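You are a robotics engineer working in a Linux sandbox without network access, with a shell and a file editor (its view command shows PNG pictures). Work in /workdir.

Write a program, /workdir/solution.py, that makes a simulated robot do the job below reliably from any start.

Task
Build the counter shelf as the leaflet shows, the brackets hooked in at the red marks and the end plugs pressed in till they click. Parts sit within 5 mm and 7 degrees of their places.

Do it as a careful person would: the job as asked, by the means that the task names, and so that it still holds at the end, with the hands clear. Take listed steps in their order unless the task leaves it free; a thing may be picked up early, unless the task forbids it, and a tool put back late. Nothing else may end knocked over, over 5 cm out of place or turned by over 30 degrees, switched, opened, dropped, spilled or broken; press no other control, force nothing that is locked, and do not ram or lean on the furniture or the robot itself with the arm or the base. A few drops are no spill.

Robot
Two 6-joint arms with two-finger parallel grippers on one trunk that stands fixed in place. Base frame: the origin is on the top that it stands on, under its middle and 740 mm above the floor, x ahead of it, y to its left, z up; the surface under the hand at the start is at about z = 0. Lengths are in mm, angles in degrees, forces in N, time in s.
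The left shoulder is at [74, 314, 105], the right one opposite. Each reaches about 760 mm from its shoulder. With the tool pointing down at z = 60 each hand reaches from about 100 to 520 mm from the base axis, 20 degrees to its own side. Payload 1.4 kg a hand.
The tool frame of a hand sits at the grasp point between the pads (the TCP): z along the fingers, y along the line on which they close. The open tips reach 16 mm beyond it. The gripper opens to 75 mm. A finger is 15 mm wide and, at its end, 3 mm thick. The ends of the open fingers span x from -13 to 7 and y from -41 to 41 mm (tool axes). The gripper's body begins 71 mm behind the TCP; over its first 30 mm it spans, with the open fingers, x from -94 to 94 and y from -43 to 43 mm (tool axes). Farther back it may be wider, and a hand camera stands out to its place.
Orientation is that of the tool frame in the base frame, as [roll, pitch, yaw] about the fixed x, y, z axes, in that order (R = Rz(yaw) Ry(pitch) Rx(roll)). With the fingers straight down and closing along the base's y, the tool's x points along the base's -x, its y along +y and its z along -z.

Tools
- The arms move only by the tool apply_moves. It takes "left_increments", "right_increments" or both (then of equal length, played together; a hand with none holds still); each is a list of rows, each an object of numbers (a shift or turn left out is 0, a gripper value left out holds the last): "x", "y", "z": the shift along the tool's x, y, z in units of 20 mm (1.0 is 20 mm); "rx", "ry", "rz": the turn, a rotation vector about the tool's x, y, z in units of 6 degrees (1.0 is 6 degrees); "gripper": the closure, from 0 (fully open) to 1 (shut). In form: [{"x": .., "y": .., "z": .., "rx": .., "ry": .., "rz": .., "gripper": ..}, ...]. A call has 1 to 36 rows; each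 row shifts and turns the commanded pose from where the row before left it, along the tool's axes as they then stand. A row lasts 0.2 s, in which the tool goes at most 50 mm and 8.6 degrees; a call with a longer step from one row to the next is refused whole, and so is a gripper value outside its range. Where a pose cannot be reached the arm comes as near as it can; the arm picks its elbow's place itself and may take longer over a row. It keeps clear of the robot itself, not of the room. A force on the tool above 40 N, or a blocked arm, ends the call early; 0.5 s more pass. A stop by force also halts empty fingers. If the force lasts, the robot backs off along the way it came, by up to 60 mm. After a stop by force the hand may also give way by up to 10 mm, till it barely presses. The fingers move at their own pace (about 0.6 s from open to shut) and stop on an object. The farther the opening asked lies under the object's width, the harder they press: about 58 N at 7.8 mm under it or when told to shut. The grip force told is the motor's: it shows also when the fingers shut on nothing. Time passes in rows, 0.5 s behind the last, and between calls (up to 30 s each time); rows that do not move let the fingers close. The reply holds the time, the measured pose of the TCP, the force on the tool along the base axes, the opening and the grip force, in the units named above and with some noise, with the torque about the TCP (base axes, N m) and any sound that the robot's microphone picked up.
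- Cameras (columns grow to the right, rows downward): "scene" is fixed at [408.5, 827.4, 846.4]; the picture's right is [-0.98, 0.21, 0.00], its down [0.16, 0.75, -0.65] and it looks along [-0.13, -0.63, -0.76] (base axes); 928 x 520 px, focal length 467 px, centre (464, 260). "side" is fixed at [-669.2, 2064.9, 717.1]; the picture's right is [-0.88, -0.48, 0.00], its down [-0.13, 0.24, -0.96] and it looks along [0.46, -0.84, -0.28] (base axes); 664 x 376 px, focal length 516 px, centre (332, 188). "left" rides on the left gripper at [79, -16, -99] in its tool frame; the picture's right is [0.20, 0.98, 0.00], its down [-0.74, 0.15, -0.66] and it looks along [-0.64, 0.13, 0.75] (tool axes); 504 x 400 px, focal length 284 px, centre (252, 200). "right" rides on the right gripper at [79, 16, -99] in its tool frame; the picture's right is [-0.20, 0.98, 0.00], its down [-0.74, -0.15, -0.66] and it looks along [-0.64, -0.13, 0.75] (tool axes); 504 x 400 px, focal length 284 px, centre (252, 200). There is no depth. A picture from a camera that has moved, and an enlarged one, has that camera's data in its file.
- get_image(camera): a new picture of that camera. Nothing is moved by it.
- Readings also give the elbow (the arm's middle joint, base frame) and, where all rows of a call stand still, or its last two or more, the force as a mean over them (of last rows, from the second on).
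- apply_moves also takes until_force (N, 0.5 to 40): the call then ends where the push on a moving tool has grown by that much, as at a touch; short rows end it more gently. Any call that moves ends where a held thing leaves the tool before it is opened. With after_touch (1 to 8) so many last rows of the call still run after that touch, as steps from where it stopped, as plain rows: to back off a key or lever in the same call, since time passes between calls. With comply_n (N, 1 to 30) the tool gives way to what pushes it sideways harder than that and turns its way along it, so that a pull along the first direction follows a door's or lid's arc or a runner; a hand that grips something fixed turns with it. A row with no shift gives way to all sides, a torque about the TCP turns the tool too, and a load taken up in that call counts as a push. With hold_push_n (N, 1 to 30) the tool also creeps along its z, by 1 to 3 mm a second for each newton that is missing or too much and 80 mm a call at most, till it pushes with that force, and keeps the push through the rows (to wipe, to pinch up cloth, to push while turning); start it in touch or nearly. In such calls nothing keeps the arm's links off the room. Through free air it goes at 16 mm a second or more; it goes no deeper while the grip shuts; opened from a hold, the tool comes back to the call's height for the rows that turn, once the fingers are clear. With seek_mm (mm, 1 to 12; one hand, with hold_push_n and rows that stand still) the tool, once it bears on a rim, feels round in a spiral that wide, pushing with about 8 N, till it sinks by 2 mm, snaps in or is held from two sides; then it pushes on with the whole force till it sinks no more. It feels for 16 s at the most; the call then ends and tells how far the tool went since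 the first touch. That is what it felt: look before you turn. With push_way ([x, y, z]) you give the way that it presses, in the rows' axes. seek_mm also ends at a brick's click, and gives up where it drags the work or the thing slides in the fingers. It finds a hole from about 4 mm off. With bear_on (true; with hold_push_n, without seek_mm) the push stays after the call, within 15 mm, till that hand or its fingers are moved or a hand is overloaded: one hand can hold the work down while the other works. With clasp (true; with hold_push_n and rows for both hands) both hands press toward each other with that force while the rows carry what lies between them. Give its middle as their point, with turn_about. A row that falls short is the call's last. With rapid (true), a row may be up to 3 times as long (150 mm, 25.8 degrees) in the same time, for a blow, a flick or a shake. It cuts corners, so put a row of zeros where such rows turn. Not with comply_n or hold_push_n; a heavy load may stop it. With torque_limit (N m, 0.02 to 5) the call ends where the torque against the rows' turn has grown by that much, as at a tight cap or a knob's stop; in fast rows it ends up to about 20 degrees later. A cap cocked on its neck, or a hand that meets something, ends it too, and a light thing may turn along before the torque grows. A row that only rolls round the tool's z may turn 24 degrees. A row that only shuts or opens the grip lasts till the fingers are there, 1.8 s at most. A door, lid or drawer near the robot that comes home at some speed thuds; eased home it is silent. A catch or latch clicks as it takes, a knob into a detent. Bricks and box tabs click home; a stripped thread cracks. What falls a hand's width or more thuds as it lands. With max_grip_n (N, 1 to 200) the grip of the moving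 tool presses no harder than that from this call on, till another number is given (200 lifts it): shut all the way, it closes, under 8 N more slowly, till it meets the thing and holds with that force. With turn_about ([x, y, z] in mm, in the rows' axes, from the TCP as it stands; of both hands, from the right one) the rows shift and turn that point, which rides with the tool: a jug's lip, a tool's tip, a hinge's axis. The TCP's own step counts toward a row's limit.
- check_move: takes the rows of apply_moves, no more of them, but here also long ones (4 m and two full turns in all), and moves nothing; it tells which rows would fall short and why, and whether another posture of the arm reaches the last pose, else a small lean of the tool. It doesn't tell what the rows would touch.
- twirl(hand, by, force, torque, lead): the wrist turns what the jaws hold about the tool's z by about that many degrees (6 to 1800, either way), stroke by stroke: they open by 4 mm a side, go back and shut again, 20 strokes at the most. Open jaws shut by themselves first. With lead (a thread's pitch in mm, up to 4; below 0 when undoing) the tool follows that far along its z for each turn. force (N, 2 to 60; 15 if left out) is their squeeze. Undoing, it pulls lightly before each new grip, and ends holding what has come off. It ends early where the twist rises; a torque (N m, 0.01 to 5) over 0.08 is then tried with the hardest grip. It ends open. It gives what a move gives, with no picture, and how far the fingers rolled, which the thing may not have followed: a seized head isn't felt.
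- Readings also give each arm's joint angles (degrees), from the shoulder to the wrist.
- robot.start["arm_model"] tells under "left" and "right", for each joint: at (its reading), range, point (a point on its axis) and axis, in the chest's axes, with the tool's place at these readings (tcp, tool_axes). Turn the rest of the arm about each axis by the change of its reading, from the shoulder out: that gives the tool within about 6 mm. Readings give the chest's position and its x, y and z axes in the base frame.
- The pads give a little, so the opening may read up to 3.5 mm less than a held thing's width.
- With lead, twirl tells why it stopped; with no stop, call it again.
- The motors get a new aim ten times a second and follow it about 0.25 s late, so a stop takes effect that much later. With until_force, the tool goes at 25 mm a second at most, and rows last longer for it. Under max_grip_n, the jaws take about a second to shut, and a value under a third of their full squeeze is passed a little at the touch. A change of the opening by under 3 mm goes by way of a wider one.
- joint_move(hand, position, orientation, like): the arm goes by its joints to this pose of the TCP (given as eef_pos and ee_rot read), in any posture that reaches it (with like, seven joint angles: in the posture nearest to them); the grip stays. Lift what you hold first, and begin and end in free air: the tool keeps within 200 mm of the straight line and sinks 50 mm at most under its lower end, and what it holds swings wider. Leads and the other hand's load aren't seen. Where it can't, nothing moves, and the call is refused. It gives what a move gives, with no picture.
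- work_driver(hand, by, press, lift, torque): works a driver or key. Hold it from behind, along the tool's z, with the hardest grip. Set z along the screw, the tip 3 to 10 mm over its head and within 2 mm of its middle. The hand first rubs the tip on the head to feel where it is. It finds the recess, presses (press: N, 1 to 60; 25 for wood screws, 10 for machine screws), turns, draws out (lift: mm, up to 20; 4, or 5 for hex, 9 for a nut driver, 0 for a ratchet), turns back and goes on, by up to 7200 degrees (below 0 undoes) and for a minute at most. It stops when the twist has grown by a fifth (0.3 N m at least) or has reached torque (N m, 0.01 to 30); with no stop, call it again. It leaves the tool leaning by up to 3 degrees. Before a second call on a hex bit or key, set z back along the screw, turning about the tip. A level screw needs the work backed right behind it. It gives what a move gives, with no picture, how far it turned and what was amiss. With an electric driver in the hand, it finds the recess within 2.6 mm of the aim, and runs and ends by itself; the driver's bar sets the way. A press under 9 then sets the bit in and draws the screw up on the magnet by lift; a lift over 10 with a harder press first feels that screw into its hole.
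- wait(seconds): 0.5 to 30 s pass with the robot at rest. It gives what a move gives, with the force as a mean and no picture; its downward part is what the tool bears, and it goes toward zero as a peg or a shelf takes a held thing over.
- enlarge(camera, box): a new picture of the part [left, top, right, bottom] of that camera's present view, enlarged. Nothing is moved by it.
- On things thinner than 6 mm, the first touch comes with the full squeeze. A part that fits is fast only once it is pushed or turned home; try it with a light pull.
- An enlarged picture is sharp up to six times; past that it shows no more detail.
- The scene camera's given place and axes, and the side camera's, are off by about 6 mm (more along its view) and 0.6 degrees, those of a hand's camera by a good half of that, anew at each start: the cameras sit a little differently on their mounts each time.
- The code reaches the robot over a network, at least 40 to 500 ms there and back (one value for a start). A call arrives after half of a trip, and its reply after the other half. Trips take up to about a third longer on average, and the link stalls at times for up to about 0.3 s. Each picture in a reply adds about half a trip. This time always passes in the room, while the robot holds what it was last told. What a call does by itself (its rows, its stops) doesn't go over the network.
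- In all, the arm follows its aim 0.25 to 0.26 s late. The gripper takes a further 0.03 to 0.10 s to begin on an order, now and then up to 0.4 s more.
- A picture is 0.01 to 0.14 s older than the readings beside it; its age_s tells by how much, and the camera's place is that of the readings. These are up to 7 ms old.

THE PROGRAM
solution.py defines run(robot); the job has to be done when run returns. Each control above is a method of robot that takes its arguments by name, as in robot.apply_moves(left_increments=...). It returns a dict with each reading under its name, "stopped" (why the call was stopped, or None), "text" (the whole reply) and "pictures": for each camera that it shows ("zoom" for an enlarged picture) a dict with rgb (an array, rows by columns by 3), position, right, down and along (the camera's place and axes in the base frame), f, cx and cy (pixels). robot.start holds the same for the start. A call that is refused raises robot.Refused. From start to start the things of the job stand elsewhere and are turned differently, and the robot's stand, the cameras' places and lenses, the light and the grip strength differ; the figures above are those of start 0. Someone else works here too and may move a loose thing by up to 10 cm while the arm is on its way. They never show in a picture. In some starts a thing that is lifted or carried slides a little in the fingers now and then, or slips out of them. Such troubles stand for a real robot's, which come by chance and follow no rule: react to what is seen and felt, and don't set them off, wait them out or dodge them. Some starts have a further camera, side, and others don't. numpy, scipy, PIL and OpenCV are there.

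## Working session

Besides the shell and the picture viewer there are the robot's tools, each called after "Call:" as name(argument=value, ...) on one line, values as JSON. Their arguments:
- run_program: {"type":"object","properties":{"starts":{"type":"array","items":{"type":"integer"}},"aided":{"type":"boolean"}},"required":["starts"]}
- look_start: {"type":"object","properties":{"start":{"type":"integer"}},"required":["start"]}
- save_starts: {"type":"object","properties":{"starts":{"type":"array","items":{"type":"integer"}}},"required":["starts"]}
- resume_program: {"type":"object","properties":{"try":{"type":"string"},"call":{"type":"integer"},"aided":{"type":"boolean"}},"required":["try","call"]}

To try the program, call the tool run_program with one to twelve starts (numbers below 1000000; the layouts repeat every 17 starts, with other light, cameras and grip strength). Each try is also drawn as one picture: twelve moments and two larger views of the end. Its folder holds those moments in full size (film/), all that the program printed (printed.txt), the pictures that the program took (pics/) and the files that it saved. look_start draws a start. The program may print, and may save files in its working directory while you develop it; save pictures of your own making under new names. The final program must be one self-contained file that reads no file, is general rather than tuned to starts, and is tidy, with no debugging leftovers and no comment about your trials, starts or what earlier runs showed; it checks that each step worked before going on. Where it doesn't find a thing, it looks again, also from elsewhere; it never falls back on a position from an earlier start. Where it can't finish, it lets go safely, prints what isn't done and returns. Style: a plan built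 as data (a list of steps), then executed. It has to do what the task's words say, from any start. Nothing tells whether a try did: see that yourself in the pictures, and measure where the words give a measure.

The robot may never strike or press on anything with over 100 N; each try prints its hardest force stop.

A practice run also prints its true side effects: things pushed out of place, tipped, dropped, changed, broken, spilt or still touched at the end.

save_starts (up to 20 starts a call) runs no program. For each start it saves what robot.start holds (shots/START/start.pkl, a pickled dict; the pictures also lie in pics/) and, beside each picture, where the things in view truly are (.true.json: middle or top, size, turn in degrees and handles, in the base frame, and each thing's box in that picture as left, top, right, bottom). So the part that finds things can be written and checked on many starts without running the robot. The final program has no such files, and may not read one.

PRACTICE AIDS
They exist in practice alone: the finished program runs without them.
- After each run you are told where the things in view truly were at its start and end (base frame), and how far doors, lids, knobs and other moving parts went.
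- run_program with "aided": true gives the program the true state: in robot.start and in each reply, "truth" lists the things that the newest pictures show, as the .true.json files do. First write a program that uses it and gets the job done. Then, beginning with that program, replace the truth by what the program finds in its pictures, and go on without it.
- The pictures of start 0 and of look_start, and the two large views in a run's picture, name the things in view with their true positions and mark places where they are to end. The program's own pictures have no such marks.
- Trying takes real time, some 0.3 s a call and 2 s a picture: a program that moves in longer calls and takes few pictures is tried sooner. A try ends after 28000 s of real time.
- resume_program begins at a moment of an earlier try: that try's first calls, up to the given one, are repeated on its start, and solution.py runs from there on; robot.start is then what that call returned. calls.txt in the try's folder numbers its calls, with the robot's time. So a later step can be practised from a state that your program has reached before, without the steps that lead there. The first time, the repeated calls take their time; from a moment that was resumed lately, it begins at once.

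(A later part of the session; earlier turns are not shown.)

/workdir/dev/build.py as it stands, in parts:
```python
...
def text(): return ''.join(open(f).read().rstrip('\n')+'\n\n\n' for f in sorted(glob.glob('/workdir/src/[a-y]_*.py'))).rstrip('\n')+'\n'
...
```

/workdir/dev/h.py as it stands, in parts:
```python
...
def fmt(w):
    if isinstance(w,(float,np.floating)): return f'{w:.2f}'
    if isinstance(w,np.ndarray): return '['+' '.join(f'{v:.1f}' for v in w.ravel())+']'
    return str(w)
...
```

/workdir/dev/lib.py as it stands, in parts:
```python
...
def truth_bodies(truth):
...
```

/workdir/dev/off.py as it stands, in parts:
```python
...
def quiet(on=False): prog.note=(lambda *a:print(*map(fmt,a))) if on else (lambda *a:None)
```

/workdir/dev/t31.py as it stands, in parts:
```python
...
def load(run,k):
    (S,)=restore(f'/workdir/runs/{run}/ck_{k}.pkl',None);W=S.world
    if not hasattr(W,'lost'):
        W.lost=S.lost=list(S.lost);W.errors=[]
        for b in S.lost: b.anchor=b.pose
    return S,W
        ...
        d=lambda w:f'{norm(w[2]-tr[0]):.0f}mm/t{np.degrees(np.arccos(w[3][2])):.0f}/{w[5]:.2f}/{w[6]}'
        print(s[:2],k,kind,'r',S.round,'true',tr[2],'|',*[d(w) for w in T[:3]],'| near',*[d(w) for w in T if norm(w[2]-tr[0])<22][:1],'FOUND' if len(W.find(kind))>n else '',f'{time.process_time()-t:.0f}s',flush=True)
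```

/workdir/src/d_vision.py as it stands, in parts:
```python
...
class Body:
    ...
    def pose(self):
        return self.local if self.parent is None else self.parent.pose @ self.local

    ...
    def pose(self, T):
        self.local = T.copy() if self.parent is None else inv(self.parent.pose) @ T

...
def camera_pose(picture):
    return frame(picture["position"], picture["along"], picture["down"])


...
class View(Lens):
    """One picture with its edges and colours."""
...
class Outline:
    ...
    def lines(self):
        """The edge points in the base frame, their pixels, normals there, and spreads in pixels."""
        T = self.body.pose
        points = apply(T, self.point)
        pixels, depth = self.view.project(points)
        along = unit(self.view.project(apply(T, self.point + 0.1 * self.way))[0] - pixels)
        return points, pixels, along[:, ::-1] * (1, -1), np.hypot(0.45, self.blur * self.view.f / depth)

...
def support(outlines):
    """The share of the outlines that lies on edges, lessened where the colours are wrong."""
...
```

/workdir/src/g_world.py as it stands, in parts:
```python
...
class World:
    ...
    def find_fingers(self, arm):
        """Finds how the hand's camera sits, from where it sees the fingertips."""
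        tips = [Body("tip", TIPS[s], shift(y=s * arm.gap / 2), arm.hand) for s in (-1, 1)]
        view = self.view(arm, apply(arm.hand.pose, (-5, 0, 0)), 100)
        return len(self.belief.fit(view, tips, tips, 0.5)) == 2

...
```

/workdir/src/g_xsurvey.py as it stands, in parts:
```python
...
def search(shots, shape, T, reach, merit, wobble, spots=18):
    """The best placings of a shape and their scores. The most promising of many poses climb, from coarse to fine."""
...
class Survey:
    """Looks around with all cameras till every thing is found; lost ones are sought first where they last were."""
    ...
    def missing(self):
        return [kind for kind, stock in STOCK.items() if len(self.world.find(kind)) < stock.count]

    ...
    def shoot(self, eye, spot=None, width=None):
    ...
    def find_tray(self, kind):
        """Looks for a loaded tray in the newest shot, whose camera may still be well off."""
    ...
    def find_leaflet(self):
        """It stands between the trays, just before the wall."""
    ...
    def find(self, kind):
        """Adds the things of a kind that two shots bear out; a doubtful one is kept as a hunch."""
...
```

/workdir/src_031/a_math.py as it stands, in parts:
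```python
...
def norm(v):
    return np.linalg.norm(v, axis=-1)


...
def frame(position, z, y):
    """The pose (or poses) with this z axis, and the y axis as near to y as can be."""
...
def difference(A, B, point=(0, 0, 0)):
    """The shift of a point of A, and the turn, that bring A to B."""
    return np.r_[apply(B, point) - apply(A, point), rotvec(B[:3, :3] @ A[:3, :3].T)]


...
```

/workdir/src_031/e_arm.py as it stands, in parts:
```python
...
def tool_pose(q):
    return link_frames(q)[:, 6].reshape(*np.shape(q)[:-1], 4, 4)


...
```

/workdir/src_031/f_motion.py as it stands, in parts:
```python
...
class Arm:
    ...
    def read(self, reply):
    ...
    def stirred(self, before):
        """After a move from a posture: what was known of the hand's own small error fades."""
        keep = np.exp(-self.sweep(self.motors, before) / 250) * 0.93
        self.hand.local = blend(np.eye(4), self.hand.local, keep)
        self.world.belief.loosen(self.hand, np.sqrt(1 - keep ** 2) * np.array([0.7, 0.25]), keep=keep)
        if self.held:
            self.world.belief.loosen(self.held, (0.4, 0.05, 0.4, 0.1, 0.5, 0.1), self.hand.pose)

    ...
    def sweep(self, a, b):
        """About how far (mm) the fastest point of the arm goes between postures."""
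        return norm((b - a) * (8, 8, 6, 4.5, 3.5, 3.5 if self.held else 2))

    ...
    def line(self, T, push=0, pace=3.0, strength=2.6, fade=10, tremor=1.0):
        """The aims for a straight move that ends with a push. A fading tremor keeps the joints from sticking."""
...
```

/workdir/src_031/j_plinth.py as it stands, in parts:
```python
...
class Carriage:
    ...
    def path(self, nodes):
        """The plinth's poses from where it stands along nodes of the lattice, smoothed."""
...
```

View /workdir/v/m.png

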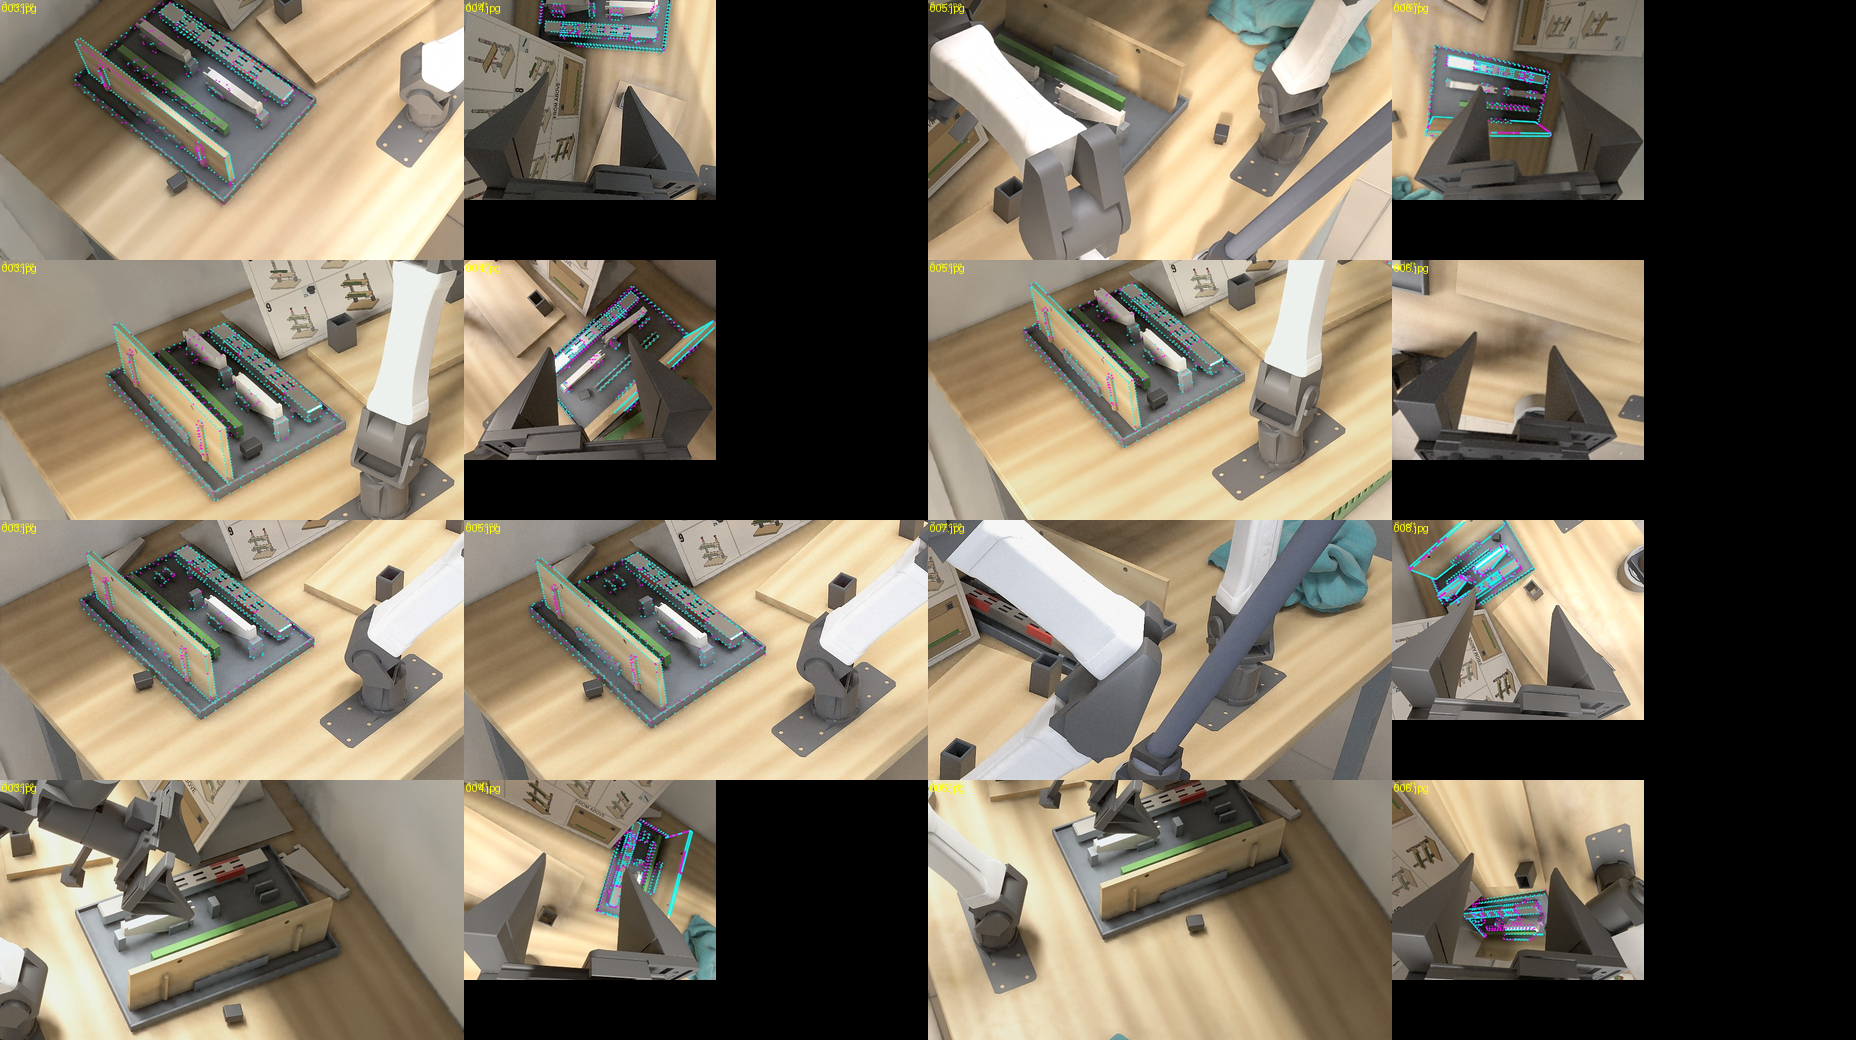

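```bash
cd /workdir; cat src/f_motion.py; sed -n 1,3p runs/032_start21/text.txt | cut -c1-900; head -20 runs/032_start21/calls.txt | cut -c1-150; cat dev/off.py
```

```text
class Failed(Exception):
    """A step didn't work."""


class Barred(Failed):
    """The robot can't make a move."""


class Lost(Exception):
    """A thing isn't where it was."""


class Arm:
    """One arm: where it is, where it may go, and the calls that move it."""

    def __init__(self, world, name, side):
        self.world, self.name, self.side = world, name, side
        self.shoulder = shift(60, 300 * side, 105.1)
        self.base = Body("base", None, self.shoulder @ shift(1.3, -1.3, -1.2) @ turn(y=-0.96))
        self.links = [Body("link", Shape([rod_piece(*r[1:]) for r in rods(side) if r[0] == k]), parent=self.base) for k in range(5)]
        self.linkage = Linkage(self.base, self.links)
        self.hand = Body(name + " hand", PALM, parent=self.linkage)
        self.fingers = [Body("finger", FINGERS[s], parent=self.hand) for s in (-1, 1)]
        self.wrist = Body("link", Shape([rod_piece(*r[1:]) for r in rods(side) if r[0] == 6]), parent=self.hand)
        self.balls = {}
        for link, a, b, radius in rods(side)[1:]:
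            centres = np.linspace(a, b, 2 + int(norm(np.subtract(a, b)) / (0.8 * radius)))
            self.balls.setdefault(link, []).extend([*c, radius] for c in centres)
        self.balls = {link: grouped(np.array(balls, float)) for link, balls in self.balls.items()}
        self.held, self.rough, self.shut, self.adrift = None, False, False, False
        self.motors, self.command, self.bias, self.carrying = None, None, np.zeros(6), np.zeros(3)
        self.rest = np.array([30 * side, -35, 90, 60, 0, 0.0])
        self.tremor = np.array([side, 1, -1, 1, side, side])
        start, belief = world.robot.start, world.belief
        self.read(start)
        picture = start["pictures"][name]
        self.camera = Body(name, None, inv(self.shoulder @ self.reading) @ camera_pose(picture), self.hand)
        self.lens = Lens(picture, self.camera)
        belief.loosen(self.base, (3.5, 2, 2, 0.25, 0.3, 0.25))
        belief.loosen(self.linkage, (0.3, 0.3, 0.3, 0.5, 1.3, 1.6))
        belief.loosen(self.hand, (0.7, 0.25))
        belief.loosen(self.camera, (3.8, 0.35))
        shared = np.zeros(len(belief.cov))
        shared[belief.own(self.base)][[0, 2]], shared[belief.own(self.linkage)][3] = (13, -2.5), 3.5
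        belief.cov += np.outer(shared, shared)

    def read(self, reply):
        self.reading = inv(self.shoulder) @ shift(*reply[self.name + "_eef_pos"]) @ turn(*reply[self.name + "_ee_rot"])
        told, exact = reply[self.name + "_joint angles"], joints(self.reading)
        told = np.array([-self.side * told[0], told[1], told[3], told[4], self.side * (told[5] - 90), -self.side * told[6]])
        self.motors = exact if abs(exact - told).max() < 0.3 else told
        self.gap, self.force = reply[self.name + "_finger_gap"], np.array(reply[self.name + "_ft_force"])
        if self.command is None:
            self.command = self.reading
        lag = ((self.motors - self.commanded) / friction(self.motors)).clip(-1, 1)
        self.linkage.angles = self.motors + FLEX * gravity(link_frames(self.motors)[0]) + BACKLASH * lag
        self.linkage.displace(self.linkage.errors, 0)
        for finger, s in zip(self.fingers, (-1, 1)):
            finger.local = shift(y=s * self.gap / 2)

    def stirred(self, before):
        """After a move from a posture: what was known of the hand's own small error fades."""
        keep = np.exp(-self.sweep(self.motors, before) / 250) * 0.93
        self.hand.local = blend(np.eye(4), self.hand.local, keep)
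        self.world.belief.loosen(self.hand, np.sqrt(1 - keep ** 2) * np.array([0.7, 0.25]), keep=keep)
        if self.held:
            self.world.belief.loosen(self.held, (0.4, 0.05, 0.4, 0.1, 0.5, 0.1), self.hand.pose)

    @property
    def q(self):
        return self.linkage.angles + self.linkage.errors

    @property
    def commanded(self):
        """The motor angles that the robot was last told."""
        q = joints(self.command)
        return q if np.isfinite(q).all() else self.motors

    @property
    def bodies(self):
        return [self.hand, self.wrist, *self.fingers, *self.links]

    @property
    def other(self):
        return self.world.arms[self.world.arms[0] is self]

    def hand_at(self, T, gap):
        """The hand's bodies as they would stand at a pose."""
        places = [T, T] + [T @ shift(y=s * min(gap, 75) / 2) for s in (-1, 1)]
        return [Body(b.name, b.shape, place) for b, place in zip(self.bodies, places)]

    def ghost(self, q, gap=None):
        """The arm's bodies as they would stand in a posture."""
        frames = self.base.pose @ link_frames(q)[0]
        return self.hand_at(frames[6], self.gap if gap is None else gap) + [Body(b.name, b.shape, T) for b, T in zip(self.links, frames)]

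    def posture(self, T):
        return joints(inv(self.base.pose) @ T)

    def leeway(self, q):
        return leeway(q - self.linkage.errors)

    def hand_balls(self, gap):
        fingers = [moved(shift(y=s * min(gap, 75) / 2), shell(FINGERS[s]))[0] for s in (-1, 1)]
        return np.vstack([self.balls[6], shell(PALM), *fingers])

    def room(self, q, blockers, gap=None, load=None, enough=25.0, hand=True):
        """How far the arm, with a load (groups of balls in the tool frame), stays from the solids and from itself."""
        frames = self.base.pose @ link_frames(q)
        hand = self.hand_balls(self.gap if gap is None else gap) if hand else self.balls[6]
        hand = hand if load is None else np.vstack([hand, load])
        rooms = [clearance(hand, frames[:, 6], blockers, enough)]
        rooms += [clearance(self.balls[k], frames[:, k], blockers, enough) for k in range(1, 5)]
        rooms += [(clearance(balls, np.linalg.solve(frames[:, k], frames[:, 6]), self.links[k].shape.planes) - 5) * enough / 13
                  for k, balls in enumerate((hand, hand, load)) if balls is not None]
        rooms.append(clearance(hand, frames[:, 6], FEET.planes) * enough / 13)
        return np.min(rooms, 0)

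    def apart(self, q, ghost, gap, enough=40.0):
        """How far the arm stays from the other arm's ghost; links count as bulkier than they are, as the robot wants."""
        frames = self.base.pose @ link_frames(q)
        balls = self.hand_balls(gap)
        rooms = [clearance(balls, frames[:, 6], solids(ghost[:4]), enough), clearance(balls, frames[:, 6], solids(ghost[4:]), enough + 22) - 22]
        return np.min(rooms + [clearance(self.balls[k], frames[:, k], solids(ghost), enough + 22) - 22 for k in range(1, 5)], 0)

    def empty(self):
        """Whether the fingers have shut on nothing."""
        return self.gap < 5

    def load(self):
        return moved(self.held.local, shell(self.held.shape))[0] if self.held else None

    def sweep(self, a, b):
        """About how far (mm) the fastest point of the arm goes between postures."""
        return norm((b - a) * (8, 8, 6, 4.5, 3.5, 3.5 if self.held else 2))

    def height(self, q, load):
        """The lowest point of the hand and its load."""
        balls = np.vstack([self.hand_balls(self.gap)] + ([] if load is None else [load])).reshape(-1, 4)
        T = self.base.pose @ tool_pose(q)
        return (T[:, 2, :3] @ balls[:, :3].T - balls[:, 3]).min(1) + T[:, 2, 3]

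    def way_out(self, start, margin):
        """Postures that lead out of a tight place by the roomiest small steps."""
        blockers, load, path = self.world.blockers(self), self.load(), [start]
        for _ in range(30):
            steps = RANDOM.standard_normal((80, 6)) * (1, 1, 1.3, 1.8, 2.2, 3) + 1.5 * (path[-1] - path[-2:][0])
            q = path[-1] + 12 * steps / self.sweep(steps, 0)[:, None]
            room = self.room(q, blockers, None, load, margin + 3) - 99 * ~(leeway(joints(tool_pose(q - self.linkage.errors))) > 1)
            k = (room + 0.1 * self.sweep(q, start) + 0.15 * self.height(q, load)).argmax()
            if room[k] < 0:
                break
            path.append(q[k])
            if room[k] > margin:
                break
        return path

    def route(self, goal, margin):
        """Postures from the present one to the goal."""
        path = self.connect(self.q, goal, margin, 200)
        for _ in range(2):
            if not path:
                head, tail = (self.way_out(q, margin) for q in (self.q, goal))
                path = self.connect(head[-1], tail[-1], margin, 500)
                path = path and head[:-1] + path + tail[-2::-1]
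        if not path:
            raise Failed(f"no free way for the {self.name} arm")
        return path

    def connect(self, start, goal, margin, attempts, high=100):
        """Postures from one to another, joined by free straight stretches that keep high; or None."""
        blockers, load = self.world.blockers(self), self.load()
        ends, lows = self.room([start, goal], blockers, None, load, margin + 3), self.height([start, goal], load)

        def free(a, b):
            q = np.linspace(a, b, 2 + int(self.sweep(a, b) / 12))[1:]
            gone = np.column_stack([self.sweep(q, start), self.sweep(q, goal)])
            bad = self.room(q, blockers, None, load, margin + 3) < np.minimum(margin, (ends + 0.1 * gone).min(1) - 1.5)
            bad |= self.height(q, load) < np.minimum(high, (lows + 0.15 * gone).min(1) - 12)
            bad |= np.isnan(joints(tool_pose(q - self.linkage.errors))[:, 1])
            return q[:np.append(bad, True).argmax()], len(q)

        def joined(a, b):
            q, count = free(a, b)
            return len(q) == count

        if joined(start, goal):
            return [start, goal]
        trees = [[[start]], [[goal]]]
        for attempt in range(attempts):
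            target = start + RANDOM.random() * (goal - start) + (0, -15, -10, 0, 0, 0)
            target = target + RANDOM.standard_normal(6) * (15 + attempt / 10)
            if attempt % 3 == 2:
                tree = trees[1 - attempt % 2]
                target = tree[RANDOM.integers(len(tree))][-1] + RANDOM.standard_normal(6) * (5, 5, 6, 9, 9, 12)
            target = np.clip(target, LOW + 4 + self.linkage.errors, HIGH - 4 + self.linkage.errors)
            found = []
            for tree in (trees if attempt % 2 else trees[::-1]):
                branch = tree[self.sweep(np.array([b[-1] for b in tree]), target).argmin()]
                q, count = free(branch[-1], target)
                if not len(q):
                    break
                tree += [branch + [p] for p in q[::-1][::10]][::-1]
                found.append(len(q) == count)
                target = q[-1]
            if found[1:] == [True]:
                break
        else:
            return None
        path = trees[0][-1] + trees[1][-1][-2::-1]
        for _ in range(14):
            i, j = sorted(RANDOM.integers(len(path) - 1, size=2))
            a, b = (path[k] + RANDOM.random() * (path[k + 1] - path[k]) for k in (i, j))
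            if i < j and joined(a, b):
                path = path[:i + 1] + [a, b] + path[j + 1:]
        return path

    def led(self, aims):
        """The aims, with each joint led by as much as it will trail."""
        lead, result = self.commanded - self.motors, []
        limits = np.linspace(friction(aims[0]), friction(aims[-1]), len(aims))
        for q, step, limit in zip(aims, np.diff(aims, axis=0, prepend=aims[:1]), limits):
            lead = (lead + 2 * step).clip(-limit, limit)
            result.append(q + lead)
        return np.array(result)

    def paced(self, path, mm=35.0, degrees=7.0):
        """The aims for a path, easing in and out, and slow where it is tight."""
        counts = [2 + int(self.sweep(a, b) / 6) for a, b in zip(path, path[1:])]
        postures, aims = (np.vstack(list(map(np.linspace, q, q[1:], counts))) for q in (path, [self.aim(q) for q in path]))
        q = self.led(aims)
        T = tool_pose(q)
        turned = norm(rotvec(T[1:, :3, :3] @ T[:-1, :3, :3].transpose(0, 2, 1)))
        steps = np.max([norm(np.diff(T[:, :3, 3], axis=0)) / mm, turned / degrees, abs(np.diff(q, axis=0)).max(1) / 11], 0)
        steps *= np.interp(self.room(postures[1:], self.world.blockers(self), load=self.load()), (6, 20), (3.5, 1))
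        done = np.r_[0, np.cumsum(steps + 1e-9)]
        pace = np.ones(int(np.ceil(done[-1] + 2.2)))
        pace[[1, -2]], pace[[0, -1]] = 0.65, 0.25
        return np.column_stack([np.interp(np.cumsum(pace) / pace.sum() * done[-1], done, column) for column in q.T])

    def aim(self, q, push=0):
        """The motor angles to command for a posture, bearing the load and pushing at its middle, else at the TCP."""
        frames = link_frames(q)[0]
        point = apply(frames[6] @ self.held.local, self.held.centre) if self.held else frames[6, :3, 3]
        bearing = torques(frames, point, (0, 0, PARTS[self.held.name].weight if self.held else 0))
        pushing = torques(frames, point, np.broadcast_to(push, 3))
        return q - self.linkage.errors - (FLEX + DROOP) * gravity(frames) + GIVE * bearing + (GIVE + FLEX) * pushing

    def rows(self, aims):
        """The rows that command these motor angles, one after the other."""
        rows = []
        for T in tool_pose(np.clip(aims, LOW - 0.8, HIGH + 0.8)):
            step, self.command = inv(self.command) @ T, T
            rows.append(dict(zip(("x", "y", "z", "rx", "ry", "rz"), np.r_[step[:3, 3] / 20, rotvec(step) / 6].tolist())))
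        return rows

    def stand_off(self, T):
        """A pose near T, and in a straight line from it, that leaves room for a coarse move."""
        lengths, ways = np.array([5, 10, 16, 24, 32, 44, 58, 74]), unit(grid(*[(0, -1, 1)] * 3))
        ways = np.vstack([ways, -T[:3, 2]])
        q = self.posture(np.array([[shift(*way * length) @ T for way in ways] for length in lengths]))
        within = self.leeway(q) > 1.5
        room = np.full(within.shape, -99.0)
        room[within] = self.room(q[within], self.world.blockers(self), load=self.load())
        score = np.where(np.minimum.accumulate(room) > room[0, 0] - 0.5, np.minimum(room, 21), -99) - 0.06 * lengths[:, None]
        length, way = np.unravel_index(score.argmax(), score.shape)
        return self.base.pose @ tool_pose(q[length, way]) if score.max() > max(room[0, 0], 0) + 1.5 else T

    def go(self, goal):
        """Moves to a posture by a free way. It may end some millimetres off."""
        if self.room(self.q, self.world.blockers(self), load=self.load())[0] < 14:
            with contextlib.suppress(Barred):
                self.glide(self.stand_off(self.hand.pose), pace=4, strength=1.6, fade=4)
        for margin in (22, 30, 40):
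            with contextlib.suppress(*[Barred] * (margin < 40)):
                self.world.play({self: self.paced(self.route(goal, margin))})
                break
        self.bias *= 0.4
        if self.adrift:
            self.realign()

    def within_range(self, q):
        """The posture nearest to q that the joints allow; the other joints keep the tool's place."""
        over = q - np.clip(q, LOW + self.linkage.errors, HIGH + self.linkage.errors)
        if not abs(over).max() < 8:
            raise Barred(f"out of the {self.name} arm's reach")
        if over.any():
            frames = link_frames(q)[0]
            J = np.linalg.solve(screws(frames[6]), joint_screws(frames)) * np.repeat((1, 1.5), 3)[:, None]
            q = q - over + np.linalg.lstsq(J * (over == 0), J @ over, rcond=None)[0]
        return q

    def line(self, T, push=0, pace=3.0, strength=2.6, fade=10, tremor=1.0):
        """The aims for a straight move that ends with a push. A fading tremor keeps the joints from sticking."""
        start = self.hand.pose
        way = difference(start, T)
        count = int(max(norm(way[:3]), 3 * norm(way[3:])) / pace) + 1
        q = self.posture(np.array([blend(start, T, (k + 1) / count) for k in range(count)]) @ inv(self.hand.local))
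        q = np.array([self.within_range(p) for p in q])
        aims, limit = np.array([self.aim(p, self.carrying) for p in q]), friction(q[-1])
        lead = (1 - 0.4 * tremor) * np.clip(q - self.q, -limit, limit)
        pushing = np.linspace(aims[-1], self.aim(q[-1], self.carrying + push), 5 if np.any(push) else 1)
        aims = np.vstack([aims + lead, pushing[1:], pushing[[-1] * (fade + 1)]])
        size = tremor * np.r_[np.full(len(aims) - fade - 1, min(2.0, strength)), np.linspace(strength, 0.9, fade), 0]
        return aims + self.bias + (size * (-1) ** np.arange(len(aims))[::-1])[:, None] * self.tremor * limit

    def glide(self, T, **options):
        """Moves straight to a pose, with less tremor where there is no room for it. Gives how far off it ends."""
        for tremor in (1.0, 0.6, 0.0):
            with contextlib.suppress(*[Barred] * (tremor > 0)):
                self.world.play({self: self.line(T, tremor=tremor, **options)}, rapid=True)
                return difference(self.hand.pose, T)

    def hover(self, T, **options):
        """Glides to a pose in free air, and aims the better from now on for how far off it ends."""
        miss = self.glide(T, **options)
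        self.learn(T)
        return miss

    def learn(self, T, share=0.45):
        off = np.nan_to_num(self.posture(T @ inv(self.hand.local)) - self.q)
        self.bias = np.clip(0.9 * self.bias + share * off, -2.5, 2.5)

    def set_gap(self, gap):
        if gap == 0 or self.shut or abs(self.gap - gap) > 2:
            self.shut = gap == 0
            if self.sweep(self.commanded, self.aim(self.q)) > 12:
                with contextlib.suppress(Barred):
                    self.world.play({self: self.aim(self.q)[None]}, rapid=True)
            self.world.call("apply_moves", **{self.name + "_increments": [{"gripper": 1 - min(gap, 75) / 75}]})

    def pinch_air(self):
        """Shuts the empty fingers, to press with them."""
        self.set_gap(0)
        self.shut = False

    def realign(self):
        """In free air, makes the robot's commanded pose and the one kept here the same again."""
        command = tool_pose(np.clip(self.aim(self.q), LOW + 1, HIGH - 1))
        T = self.shoulder @ command
        angles = Rotation.from_matrix(T[:3, :3]).as_euler("xyz", degrees=True)
        with contextlib.suppress(Barred):
            if not self.world.call("joint_move", hand=self.name, position=T[:3, 3].tolist(), orientation=angles.tolist())["stopped"]:
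                self.command, self.adrift = command, False
1 check_move every row is in reach
2 apply_moves clock: 2.7 | left_eef_pos: [240.9, 492.7, 157.1] | left_ee_rot: [-179.9, -0.7, -178.9] | left_ft_force: [-1.3, -1.5, -1.4] | left_torque: [0.03, -0.05, 0.01] | left_finger_gap: 75.0 | left_finger_force: 0.1 | left_joint angles: [-40.5, 6.3, 0.0, 90.7, 83.6, 90.4, -39.4] | left_elbow: [97.0, 331.9, 366.9] | right_eef_pos: [400.3, -292.4, 122.4] | right_ee_rot: [178.9, -0.3, 179.6] | right_ft_force: [-0.4, 0.8, 0.1] | right_torque: [-0.03, -0.05, 0.02] | right_finger_gap: 75.0 | right_finger_force: 0.1 | right_joint angles: [0.6, 25.6, 0.0, 73.8, 80.9, 88.9, 1.0] | right_elbow: [194.1, -298.9, 343.1] | left joints allow a turn about the tool's z of: [80.0, -170.0] | chest position: [-0.1, -0.0, 104.9] | chest axes: [[1.0, 0.0, 0.0], [0.0, 1.0, 0.0], [0.0, 0.0, 1.0]]
3 enlarge 1.84 times; it has an f, cx and cy of its own
1 0.8 s check_move
2 2.7 s apply_moves
3 3.0 s enlarge
4 3.4 s check_move
5 7.0 s apply_moves
6 8.0 s joint_move
7 8.2 s check_move
8 10.4 s apply_moves
9 10.6 s enlarge
10 11.1 s check_move
11 16.7 s apply_moves
12 16.9 s check_move
13 20.1 s apply_moves
14 21.1 s joint_move
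15 21.4 s enlarge
16 23.9 s check_move
17 28.9 s apply_moves
18 29.1 s get_image
19 30.6 s enlarge
20 31.3 s check_move
# offline: exec this, then W,built=ck('024_start7',0)
import os;os.makedirs('/tmp/off',exist_ok=True);os.chdir('/tmp/off')
exec(open('/workdir/dev/h.py').read())
sys.path.insert(0,'/workdir/dev');from fake import Fake
def ck(run,k):
    R=Fake(int(run.split('start')[1])%17);W,built=restore(f'/workdir/runs/{run}/ck_{k}.pkl',Proxy(R))
    for a in W.arms: R.T[a.name]=a.shoulder@a.command;R.gap[a.name]=a.gap
    return W,built
def setq(a,q):
    a.linkage.angles=q-a.linkage.errors;a.linkage.displace(a.linkage.errors,0)
def hold(W,a,part,G,gap):
    part.parent=a.hand;part.local=inv(G);a.held=part;a.gap=gap;a.shut=True
    for f,s in zip(a.fingers,(-1,1)): f.local=shift(y=s*gap/2)
def blind(W):
    P=prog;R=W.robot.r
    P.World.digest=lambda s,e,v,wanted=(),**k:list(wanted);P.Fitting.miss=lambda s,k:np.zeros(3)
    def so(leg,part,f=P.shut_on): R.w=float(leg.grasp.width);f(leg,part)
    P.shut_on=so;P.View.__init__=lambda s,p,c:(P.Lens.__init__(s,p,c),setattr(s,'rgb',np.zeros((2,2,3))))[0]
def quiet(on=False): prog.note=(lambda *a:print(*map(fmt,a))) if on else (lambda *a:None)
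```

```bash
cd /workdir; ls runs/032_start21/pics | wc -l; ls runs/032_start21/o | wc -l;  ls runs/026_start41/ runs/030_start102 | tr '\n' ' '; grep -n "def truth_bodies" -A22 dev/lib.py; grep -n "def draw" -A14 dev/lib.py; cat runs/032_start21/pics/000_left.json; ls shots | head -50 | tr '\n' ' '; sed -n 1,60p src/i_skills.py
```

```text
466
600
runs/026_start41/: calls.txt ck_0.pkl ck_1.pkl ck_2.pkl ck_3.pkl ck_4.pkl ck_5.pkl ck_6.pkl film film.png log.txt o pics printed.txt rec.pkl solution.py text.txt truth.txt  runs/030_start102: calls.txt ck_0.pkl ck_1.pkl ck_10.pkl ck_11.pkl ck_12.pkl ck_2.pkl ck_3.pkl ck_4.pkl ck_5.pkl ck_6.pkl ck_7.pkl ck_8.pkl ck_9.pkl film film.png log.txt o pics printed.txt rec.pkl solution.py text.txt truth.txt 32:def truth_bodies(truth):
33-    out=[]
34-    for t in truth:
35-        k=t['name'].split()[-1]
36-        if k=='tray': k='left tray' if t['centre'][1]>0 else 'right tray'
37-        if k not in SHAPES: continue
38-        R=turn(z=t['yaw']);tilt=t['tilt']
39-        if k=='upright': R=R@turn(x=-90)
40-        elif k=='board': R=R@turn(x=-90)
41-        elif k=='rail' and tilt>45: R=R@turn(x=90)
42-        elif k=='bracket' and tilt>45: R=turn(z=t['yaw']-90+27.2)@turn(y=90)
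43-        elif k=='bracket': R=R@turn(x=tilt)
44-        b=Body(k,SHAPES[k],shift(*t['centre'])@R@shift(*-SHAPES[k].centre));b.odd=(k=='bracket' and 0<tilt) or (k=='rail' and tilt>45)
45-        out.append(b)
46-    return out
6:def draw(view,outlines,s=1,gam=0.7):
7-    im=(255*(view.rgb/255.)**gam).astype(np.uint8)
8-    if s!=1: im=cv2.resize(im,None,fx=s,fy=s,interpolation=cv2.INTER_CUBIC)
9-    for o in outlines:
10-        if o.view is not view or not len(o.point): continue
11-        px=o.lines()[1];sure=o.match(0)[3] if o.found is not None else np.zeros(len(px))
12-        for p,k in zip(px,sure):
13-            cv2.circle(im,tuple(np.round(((p+.5)*s-.5)*16).astype(int).tolist()),16,(0,255,255) if k>.5 else (255,0,255),-1,cv2.LINE_AA,4)
14-    return im
15-def sheet(ims,cols=2,out='/workdir/v/m.png',scale=1):
16-    w=max(i.shape[1] for i in ims);h=max(i.shape[0] for i in ims)
17-    ims=[np.pad(i,((0,h-i.shape[0]),(0,w-i.shape[1]),(0,0))) for i in ims]
18-    while len(ims)%cols: ims.append(ims[0]*0)
19-    M=np.vstack([np.hstack(ims[i:i+cols]) for i in range(0,len(ims),cols)])
20-    if scale!=1: M=cv2.resize(M,None,fx=scale,fy=scale,interpolation=cv2.INTER_AREA)
{"position": [162.1, 474.7, 210.8], "right": [-0.2213, 0.9752, -0.0068], "down": [0.7506, 0.1748, 0.6372], "along": [0.6226, 0.1359, -0.7706], "f": 283.7, "cx": 252.0, "cy": 200.0, "age_s": 0.044}0 1 10 11 12 13 14 15 16 2 27 3 4 5 6 7 8 9 truth0.json truth1.json truth10.json truth11.json truth12.json truth13.json truth14.json truth15.json truth16.json truth2.json truth3.json truth4.json truth5.json truth6.json truth7.json truth8.json truth9.json # ---------------------------------------------------------------------------
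# Handling the parts
# ---------------------------------------------------------------------------

def note(*words):
    pass


def park(arm):
    if arm.sweep(arm.q, arm.rest) > 40:
        arm.go(arm.rest)


def approach(arm, T):
    """Moves coarsely to near a pose; the other arm makes way if it must."""
    goal = arm.posture(arm.stand_off(T))
    if not arm.other.shut and arm.room(goal, solids(arm.other.bodies), load=arm.load(), enough=70)[0] < 65:
        park(arm.other)
        goal = arm.posture(arm.stand_off(T))
    try:
        arm.go(goal)
    except Failed:
        if arm.other.shut or arm.other.sweep(arm.other.q, arm.other.rest) < 40:
            raise
        park(arm.other)
        arm.go(goal)


def reach_for(leg, part):
    """Brings the open fingers round a part, by sight."""
    arm, world = leg.arm, leg.arm.world
    arm.set_gap(leg.grasp.width + leg.spare)
    approach(arm, part.pose @ leg.entry @ shift(z=-BACK))
    world.unsettle(part, 2)
    for attempt in range(3):
        if part not in world.look(arm, [part]):
            world.errors.append(part)
            raise Lost(part)
        miss = difference(part.pose @ leg.entry @ shift(z=8 - BACK), arm.hand.pose)
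        note("pre", miss)
        if attempt and norm(miss[:3]) < min(5, 0.28 * leg.spare):
            break
        arm.hover(part.pose @ leg.entry @ shift(z=8 - BACK), pace=4)
    for attempt in range(3):
        miss = arm.hover(part.pose @ leg.entry)
        note("at", miss)
        if norm(miss[:3]) < 2.2 + 0.5 * attempt:
            break


def rub(arm, T, way, force):
    """Sets the fingertips down at a pose and draws them along a way, bearing down."""
    push = np.array([0, 0, -force])
    note("low", arm.glide(T, push=push, pace=2, strength=2, fade=4), arm.force)
    try:
        arm.carrying = push + 0.4 * force * unit(way)
        note("rub", arm.glide(shift(*way) @ T, strength=1.5, fade=4), arm.force)
    finally:
        arm.carrying = np.zeros(3)
```

```bash
cd /workdir; cat > dev/rep.py <<'EOF'
# replay of recorded first surveys: exec this; Tape(run) gives the shots in order
exec(open('/workdir/dev/off.py').read())
import re
def reading(line):
    out={}
    for f in line.split(' | '):
        m=re.search(r'((?:left|right)_[a-z_ ]+): (.*)',f)
        if m:
            try: out[m[1]]=json.loads(m[2])
            except Exception: pass
    return out
def picture(run,n,name):
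    d=json.load(open(f'/workdir/runs/{run}/pics/{n:03}_{name}.json'));d['rgb']=cv2.imread(f'/workdir/runs/{run}/pics/{n:03}_{name}.png')[:,:,::-1].copy();return d
class Tape:
    Refused=KeyError
    def __init__(s,run,most=16):
        s.run=run;s.n=int(run.split('start')[1]);L=open(f'/workdir/runs/{run}/text.txt').read().split('\n')
        s.lines=[(int(l.split()[0]),l.split()[1],l) for l in L[:200] if l]
        s.start=reading(s.lines[1][2]);s.start['pictures']={k:picture(run,0,k) for k in('scene','left','right')}
        s.rec={(r[0],r[1]):r[4] for r in pickle.load(open(f'/workdir/runs/{run}/rec.pkl','rb'))}
        log=open(f'/workdir/runs/{run}/log.txt').read().split('\n');e=next(i for i,l in enumerate(log) if 'SURVEY' in l)
        s.pics={int(l.split()[1][1:]):l.split()[3] for l in log[:e] if ' pic' in l};s.pics=dict(list(s.pics.items())[:most])
        s.truth=truth_bodies(json.load(open(f'/workdir/shots/truth{s.n%17}.json')))
    def world(s):
        W=World(s)
        for a in W.arms:   # the mount is from the start picture and its own readings
            a.camera.local=frame((79,-16*a.side,-99),(-.64,.13*a.side,.75),(-.74,.15*a.side,-.66))
        return W
    def events(s,W):
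        first=min(s.pics);seen=set()
        for n,name,l in s.lines:
            if n>max(s.pics): return
            r=reading(l)
            if 'left_eef_pos' in r:
                for a in W.arms:
                    before=a.motors
                    if (n,a.name) in s.rec: a.command=tool_pose(s.rec[n,a.name])
                    a.read(r)
                    if (n,a.name) in s.rec or a.sweep(a.motors,before)>3: a.stirred(before)
            if name in('enlarge','get_image'):
                p=picture(s.run,n,'zoom' if name=='enlarge' else s.pics[n])
                eye=min([W,*W.arms],key=lambda e:norm(e.camera.pose[:3,3]-p['position']))
                if eye is not W and eye.name not in seen:
                    seen.add(eye.name);eye.camera.local=inv(eye.shoulder@eye.reading)@camera_pose(p)
                W.view=lambda e,*a:View(p,e.camera)
                if n<first: W.find_fingers(eye)
                else: yield n,eye
RUNS=sorted(os.path.basename(os.path.dirname(f)) for f in glob.glob('/workdir/runs/0[23]*/rec.pkl') if os.path.basename(os.path.dirname(f))[:3] in('026','030','031','032') and 'start27' not in f)
EOF
cat > dev/t32.py <<'EOF'
exec(open('/workdir/dev/rep.py').read())
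def errs(W,tp):
    return ' '.join(f"{b.name[:3]}{norm(b.middle-t.middle):.0f}" for b in W.things for t in tp.truth if t.name==b.name in FIXTURES[:3])
for run in [r for r in RUNS if len(sys.argv)<2 or any(r.endswith(a) for a in sys.argv[1:])]:
    tp=Tape(run,12);W=tp.world();S=Survey(W);out=[];quiet();t=time.process_time()
    for n,eye in tp.events(W):
        SEEN.clear();S.shoot(eye);out.append(eye.camera.name[0].upper()+':'+''.join(f"{o.body.name[0]}{support([o])*10:.0f}" for o in SEEN if o.body.name in TRAYS))
        for kind in TRAYS:
            if kind in S.missing():
                S.find_tray(kind)
                if kind not in S.missing(): out[-1]+='+'+kind[0]
        if not W.find('leaflet') and not set(TRAYS)&set(S.missing()): S.find_leaflet()
    d=difference(W.camera.pose,camera_pose(tp.start['pictures']['scene']))
    print(run,*out,'|',errs(W,tp),'cam',fmt(d),f'{time.process_time()-t:.0f}s',flush=True)
EOF
export OMP_NUM_THREADS=1; timeout 560 python3 dev/t32.py 2>&1 | tail -40
```

```text
Traceback (most recent call last):
  File "/workdir/dev/t32.py", line 6, in <module>
    for n,eye in tp.events(W):
                 ~~~~~~~~~^^^
  File "<string>", line 41, in events
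  File "<string>", line 13, in picture
FileNotFoundError: [Errno 2] No such file or directory: '/workdir/runs/026_start34/pics/009_zoom.json'
```

```bash
cd /workdir; ls runs/026_start34/pics | grep json | head -20 | tr '\n' ' '; sed -n 1,20p runs/026_start34/calls.txt | tr '\n' ';';  cut -c1-22 runs/026_start34/text.txt | head -20 | tr '\n' ';'; ls runs/026_start34/o | head -8;  ls runs/030_start102/pics | grep json | head -20 | tr '\n' ' '; ls runs/032_start21/pics | grep json | head -20 | tr '\n' ' '
```

```text
000_left.json 000_right.json 000_scene.json 000_side.json 003_zoom.json 010_zoom.json 017_zoom.json 022_left.json 023_zoom.json 027_right.json 028_zoom.json 031_right.json 032_zoom.json 036_left.json 037_zoom.json 038_zoom.json 039_zoom.json 044_left.json 045_zoom.json 049_left.json 1 0.6 s check_move;2 2.1 s apply_moves;3 2.3 s enlarge;4 2.7 s check_move;5 6.2 s apply_moves;6 7.1 s joint_move;7 7.2 s check_move;8 8.7 s apply_moves;9 8.9 s enlarge;10 9.3 s check_move;11 14.8 s apply_moves;12 15.0 s check_move;13 18.1 s apply_moves;14 19.0 s joint_move;15 19.2 s enlarge;16 21.6 s check_move;17 27.1 s apply_moves;18 27.2 s get_image;19 28.8 s enlarge;20 29.4 s check_move;1 check_move every row;2 apply_moves clock: 2;3 enlarge 1.85 times; ;4 check_move every row;5 apply_moves clock: 6;6 joint_move clock: 7.;7 check_move every row;8 apply_moves clock: 8;9 enlarge 1.86 times; ;10 check_move every ro;11 apply_moves clock: ;12 check_move every ro;13 apply_moves clock: ;14 joint_move clock: 1;15 enlarge 2.83 times;;16 check_move every ro;17 apply_moves clock: ;18 get_image taken;19 enlarge 3.15 times;;20 check_move every ro;001.pkl
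002.pkl
003.pkl
004.pkl
005.pkl
006.pkl
007.pkl
008.pkl
000_left.json 000_right.json 000_scene.json 000_side.json 003_zoom.json 010_zoom.json 017_zoom.json 021_right.json 023_zoom.json 027_left.json 028_zoom.json 032_right.json 033_zoom.json 037_left.json 038_zoom.json 043_left.json 046_zoom.json 060_left.json 064_left.json 073_right.json 000_left.json 000_right.json 000_scene.json 000_side.json 003_zoom.json 010_zoom.json 017_zoom.json 021_right.json 023_zoom.json 027_left.json 028_zoom.json 031_right.json 032_zoom.json 036_right.json 040_zoom.json 041_zoom.json 045_zoom.json 046_zoom.json 051_right.json 054_zoom.json 
```

```bash
cd /workdir; python3 - <<'EOF'
s=open('dev/rep.py').read()
s=s.replace("first=min(s.pics);seen=set()","first=min(s.pics);seen=set();files=iter(sorted(os.path.basename(f)[:-5].split('_') for f in glob.glob(f'/workdir/runs/{s.run}/pics/*.json'))[sum(1 for f in glob.glob(f'/workdir/runs/{s.run}/pics/000*.json')):])")
s=s.replace("p=picture(s.run,n,'zoom' if name=='enlarge' else s.pics[n])","k,nm=next(files);p=picture(s.run,int(k),nm)")
open('dev/rep.py','w').write(s)
EOF
export OMP_NUM_THREADS=1; timeout 560 python3 dev/t32.py 2>&1 | tail -40
```

```text
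026_start34 S: L:+l+r S:r6 R:r5 S:l6 R:r7 S: L:l6 L:l6 L:l6 S:l6 L:l7 | lef5 rig7 cam [5.2 -3.9 -5.0 0.1 -0.3 -0.6] 5s
026_start36 S:+l R:+r S:l5 L:l6r5 S:l6 R:r5 S:l6 L:l5 L: L: S:r5 R:r5 | lef4 rig1 cam [3.0 -8.2 -11.4 0.4 -0.1 -0.3] 5s
026_start37 S:+l L:+r S: L:l7 S:l6 R:r7 S:l6 L:l5 L:l4 L:l4 S: R:r7 | lef4 rig2 cam [3.3 -13.6 -8.1 0.0 -1.3 0.8] 5s
026_start38 S: L:+r S:r5 L:+l S:r5 L:l5 S:l5 R:r7 R:r8 | rig4 lef8 cam [-3.7 -5.6 -7.6 0.1 -0.8 -0.7] 7s
026_start40 S:+l L:+r S:l6 L:r6 S:l6 R:r7 S:l6 L:l5 L:l5 L:l9 S:l7 L:r6 | lef8 rig5 cam [9.1 -3.1 -6.2 0.7 -0.3 -0.7] 4s
026_start41 S:+r L:+l S:r6 R:l5 S: L:l5 S:r6 R:r4 R:r5 R: S:r6 R:r5 | rig11 lef8 cam [-16.6 -1.9 12.1 0.3 -0.5 0.7] 5s
030_start102 S:+l R:+r S:l8r6 L:l6 S:l6 R:r6 S:l6 L:l6 S:l6 L:l7 L: | lef2 rig3 cam [11.1 -4.9 -13.4 0.6 0.7 0.1] 5s
030_start105 S:+l R:+r S:l5 L:r5 S:r5 L:l7r6 S:r5 L:l5 L: S:l5 L:l10 S:l5 | lef1 rig4 cam [-6.1 -4.5 7.7 -0.3 0.7 -0.2] 5s
030_start106 S:+r L:r5 S:+l R:r6l4 S:l5 L:r7 S:l5 R:r5 L:l5 L:l7 S:r5 L:l6 | rig3 lef2 cam [3.7 -10.2 -7.6 0.7 -0.1 0.1] 6s
030_start110 S:+r L:r10+l S:r6 R:r7l6 S:r6 L:l6 S:r6 L:r6l7 R:r6 R:r5 S:r6 | rig4 lef6 cam [3.4 13.9 8.5 -0.9 -0.2 1.1] 5s
030_start113 S:+l R:+r S:l6r8 L:l8r7 S:r6 R:r6 S:l7 R:r6 L:l8 S:l7 L:l9 S:l8 | lef3 rig8 cam [-0.2 2.6 7.6 0.5 -0.3 0.1] 5s
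030_start114 S:+l L:+r S:l7r7 R:r6 S:l7 R:r5 S:l7 L:l8 L:l6 L:l5 S:r5 R:r5 | lef6 rig6 cam [-1.2 10.4 6.6 0.0 -0.7 -0.1] 5s
030_start116 S:+l L:+r S:l6 R:r6 S:r6 L:r5 S:l7 R:r5 L:l5 S:l6 L:l5 S:l6 | lef7 rig2 cam [1.7 -9.5 -3.3 0.3 -0.1 -0.6] 5s
031_start0 S: L:+l S:+r R:r6 S: L:r6 S: L:l6 | lef9 rig9 cam [5.6 -12.1 -5.3 -0.2 0.4 0.0] 6s
031_start1 S:+l R:+r S:l6 R:l7r5 S:l6 R:r7 S:r5 R:r6 L:l6 L:l7 S:l6 L:l7 | lef1 rig3 cam [5.6 -9.4 -14.6 0.1 0.0 -0.0] 5s
031_start14 S:+r R:+l S:l5 R:r4 S:r5 R:l6 S:r5 R:r6 R: S:l7 | rig5 lef3 cam [-8.5 10.3 19.4 -0.5 -0.2 0.0] 4s
031_start2 S:+l R:+r S:l6 L:r5 S:l6 R:r6 S:l5 L:r6 L:l5 L:l5 S:l7 S: | lef5 rig9 cam [-2.0 0.7 -1.7 0.3 -0.5 -0.5] 5s
031_start4 S: L:+l+r S:r5 R:r5 S:l6 L:l6 S:l6 R:r5 L:l7 S:l6 L:r9 S:r5 | lef1 rig5 cam [-8.9 3.4 10.2 0.0 -0.5 -0.5] 6s
031_start5 S:+l L:+r S: L:r6 S: L:l5 S:l5 R:l6r7 L:l4 S:l5 L:l4 R:r5 | lef13 rig3 cam [0.2 -7.7 2.0 -0.6 -0.3 0.1] 5s
031_start6 S:+l R:+r S:l7 R:r8 S:l7 R:r6 S: L:r6 L:l5 S:l7 L:l5 S:l7 | lef15 rig6 cam [1.1 -13.3 2.9 0.3 -0.6 -0.2] 5s
031_start7 S:+r L:+l S:r6 R:r5l6 S: R:l5 S:r6 R:r6 R:r6 S:r5 R:r6 S:r5 | rig1 lef3 cam [4.2 6.0 2.6 -0.5 -0.7 0.5] 5s
031_start9 S:+r L:+l S:r6 R:r7 S:l5 R:r9l5 S:r6 L:l5 L:r7 R:r8 S:r6 | rig3 lef1 cam [0.9 6.9 -0.1 1.0 0.1 -0.3] 5s
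032_start17 S: R:+r S:r5 L:r5 S:+l L:l6 S:r5 R:r5 R:r9 S:r7 L: S:l7 | rig3 lef3 cam [-7.1 -3.7 -1.6 0.2 -0.1 0.2] 9s
032_start19 S:+r L:+l S:r6 L:l5 S:l6 L:r6 S:r5 R:r6 R:r4 R:r5 S:r5 S:l5 | rig3 lef2 cam [-3.2 -1.3 0.1 0.5 0.2 0.1] 5s
032_start20 S:+l L:+r S:l6 R:r5 S:l6 L: S: R:r7 L: S:l6 L: S:l6 | lef23 rig11 cam [20.8 -20.0 -9.8 0.5 -0.7 0.7] 5s
032_start21 S:+l R:+r S:l6 L:r7 S: R:r5 S:l6 R:r4 L:l5 S:l6 L:l6 S:l6 | lef13 rig8 cam [-5.1 -8.7 1.4 0.6 -0.9 0.6] 5s
032_start22 S:+l R:+r S:l7 L:r6 S:r6 R:r5 S:l7 R:r5 L:l5 S:l6 R:r5 S:l6 | lef5 rig3 cam [5.8 -7.4 -8.0 0.5 0.1 0.9] 5s
032_start23 S:+r L:r4 S:+l L:r5l7 S:l6 R:r6 S:l6 R:r7 L:l4 S:l6 L:l6 S:l6 | rig5 lef4 cam [-0.3 -6.0 -1.1 0.1 0.4 0.0] 6s
032_start25 S:+l L:+r S: L: S:l5 L:r8 S: L:l5 R:r5 L: S:l8 S:l7 | lef34 rig12 cam [-19.6 -23.0 -1.1 0.5 0.2 0.7] 5s
032_start26 S: L:+r S:+l R:r6 S:l6 R:r7 S:r4 R:r7 R:r7 L:l5 S:l6 S: | rig2 lef5 cam [1.9 -15.6 -7.2 1.4 0.1 0.9] 7s
032_start31 S: L: S:+r L: S:r5 L: S:+l L:l6 L:l7 S:l6 R:r7 | rig1 lef2 cam [-1.4 4.4 -15.9 0.1 -0.1 -0.4] 14s
```

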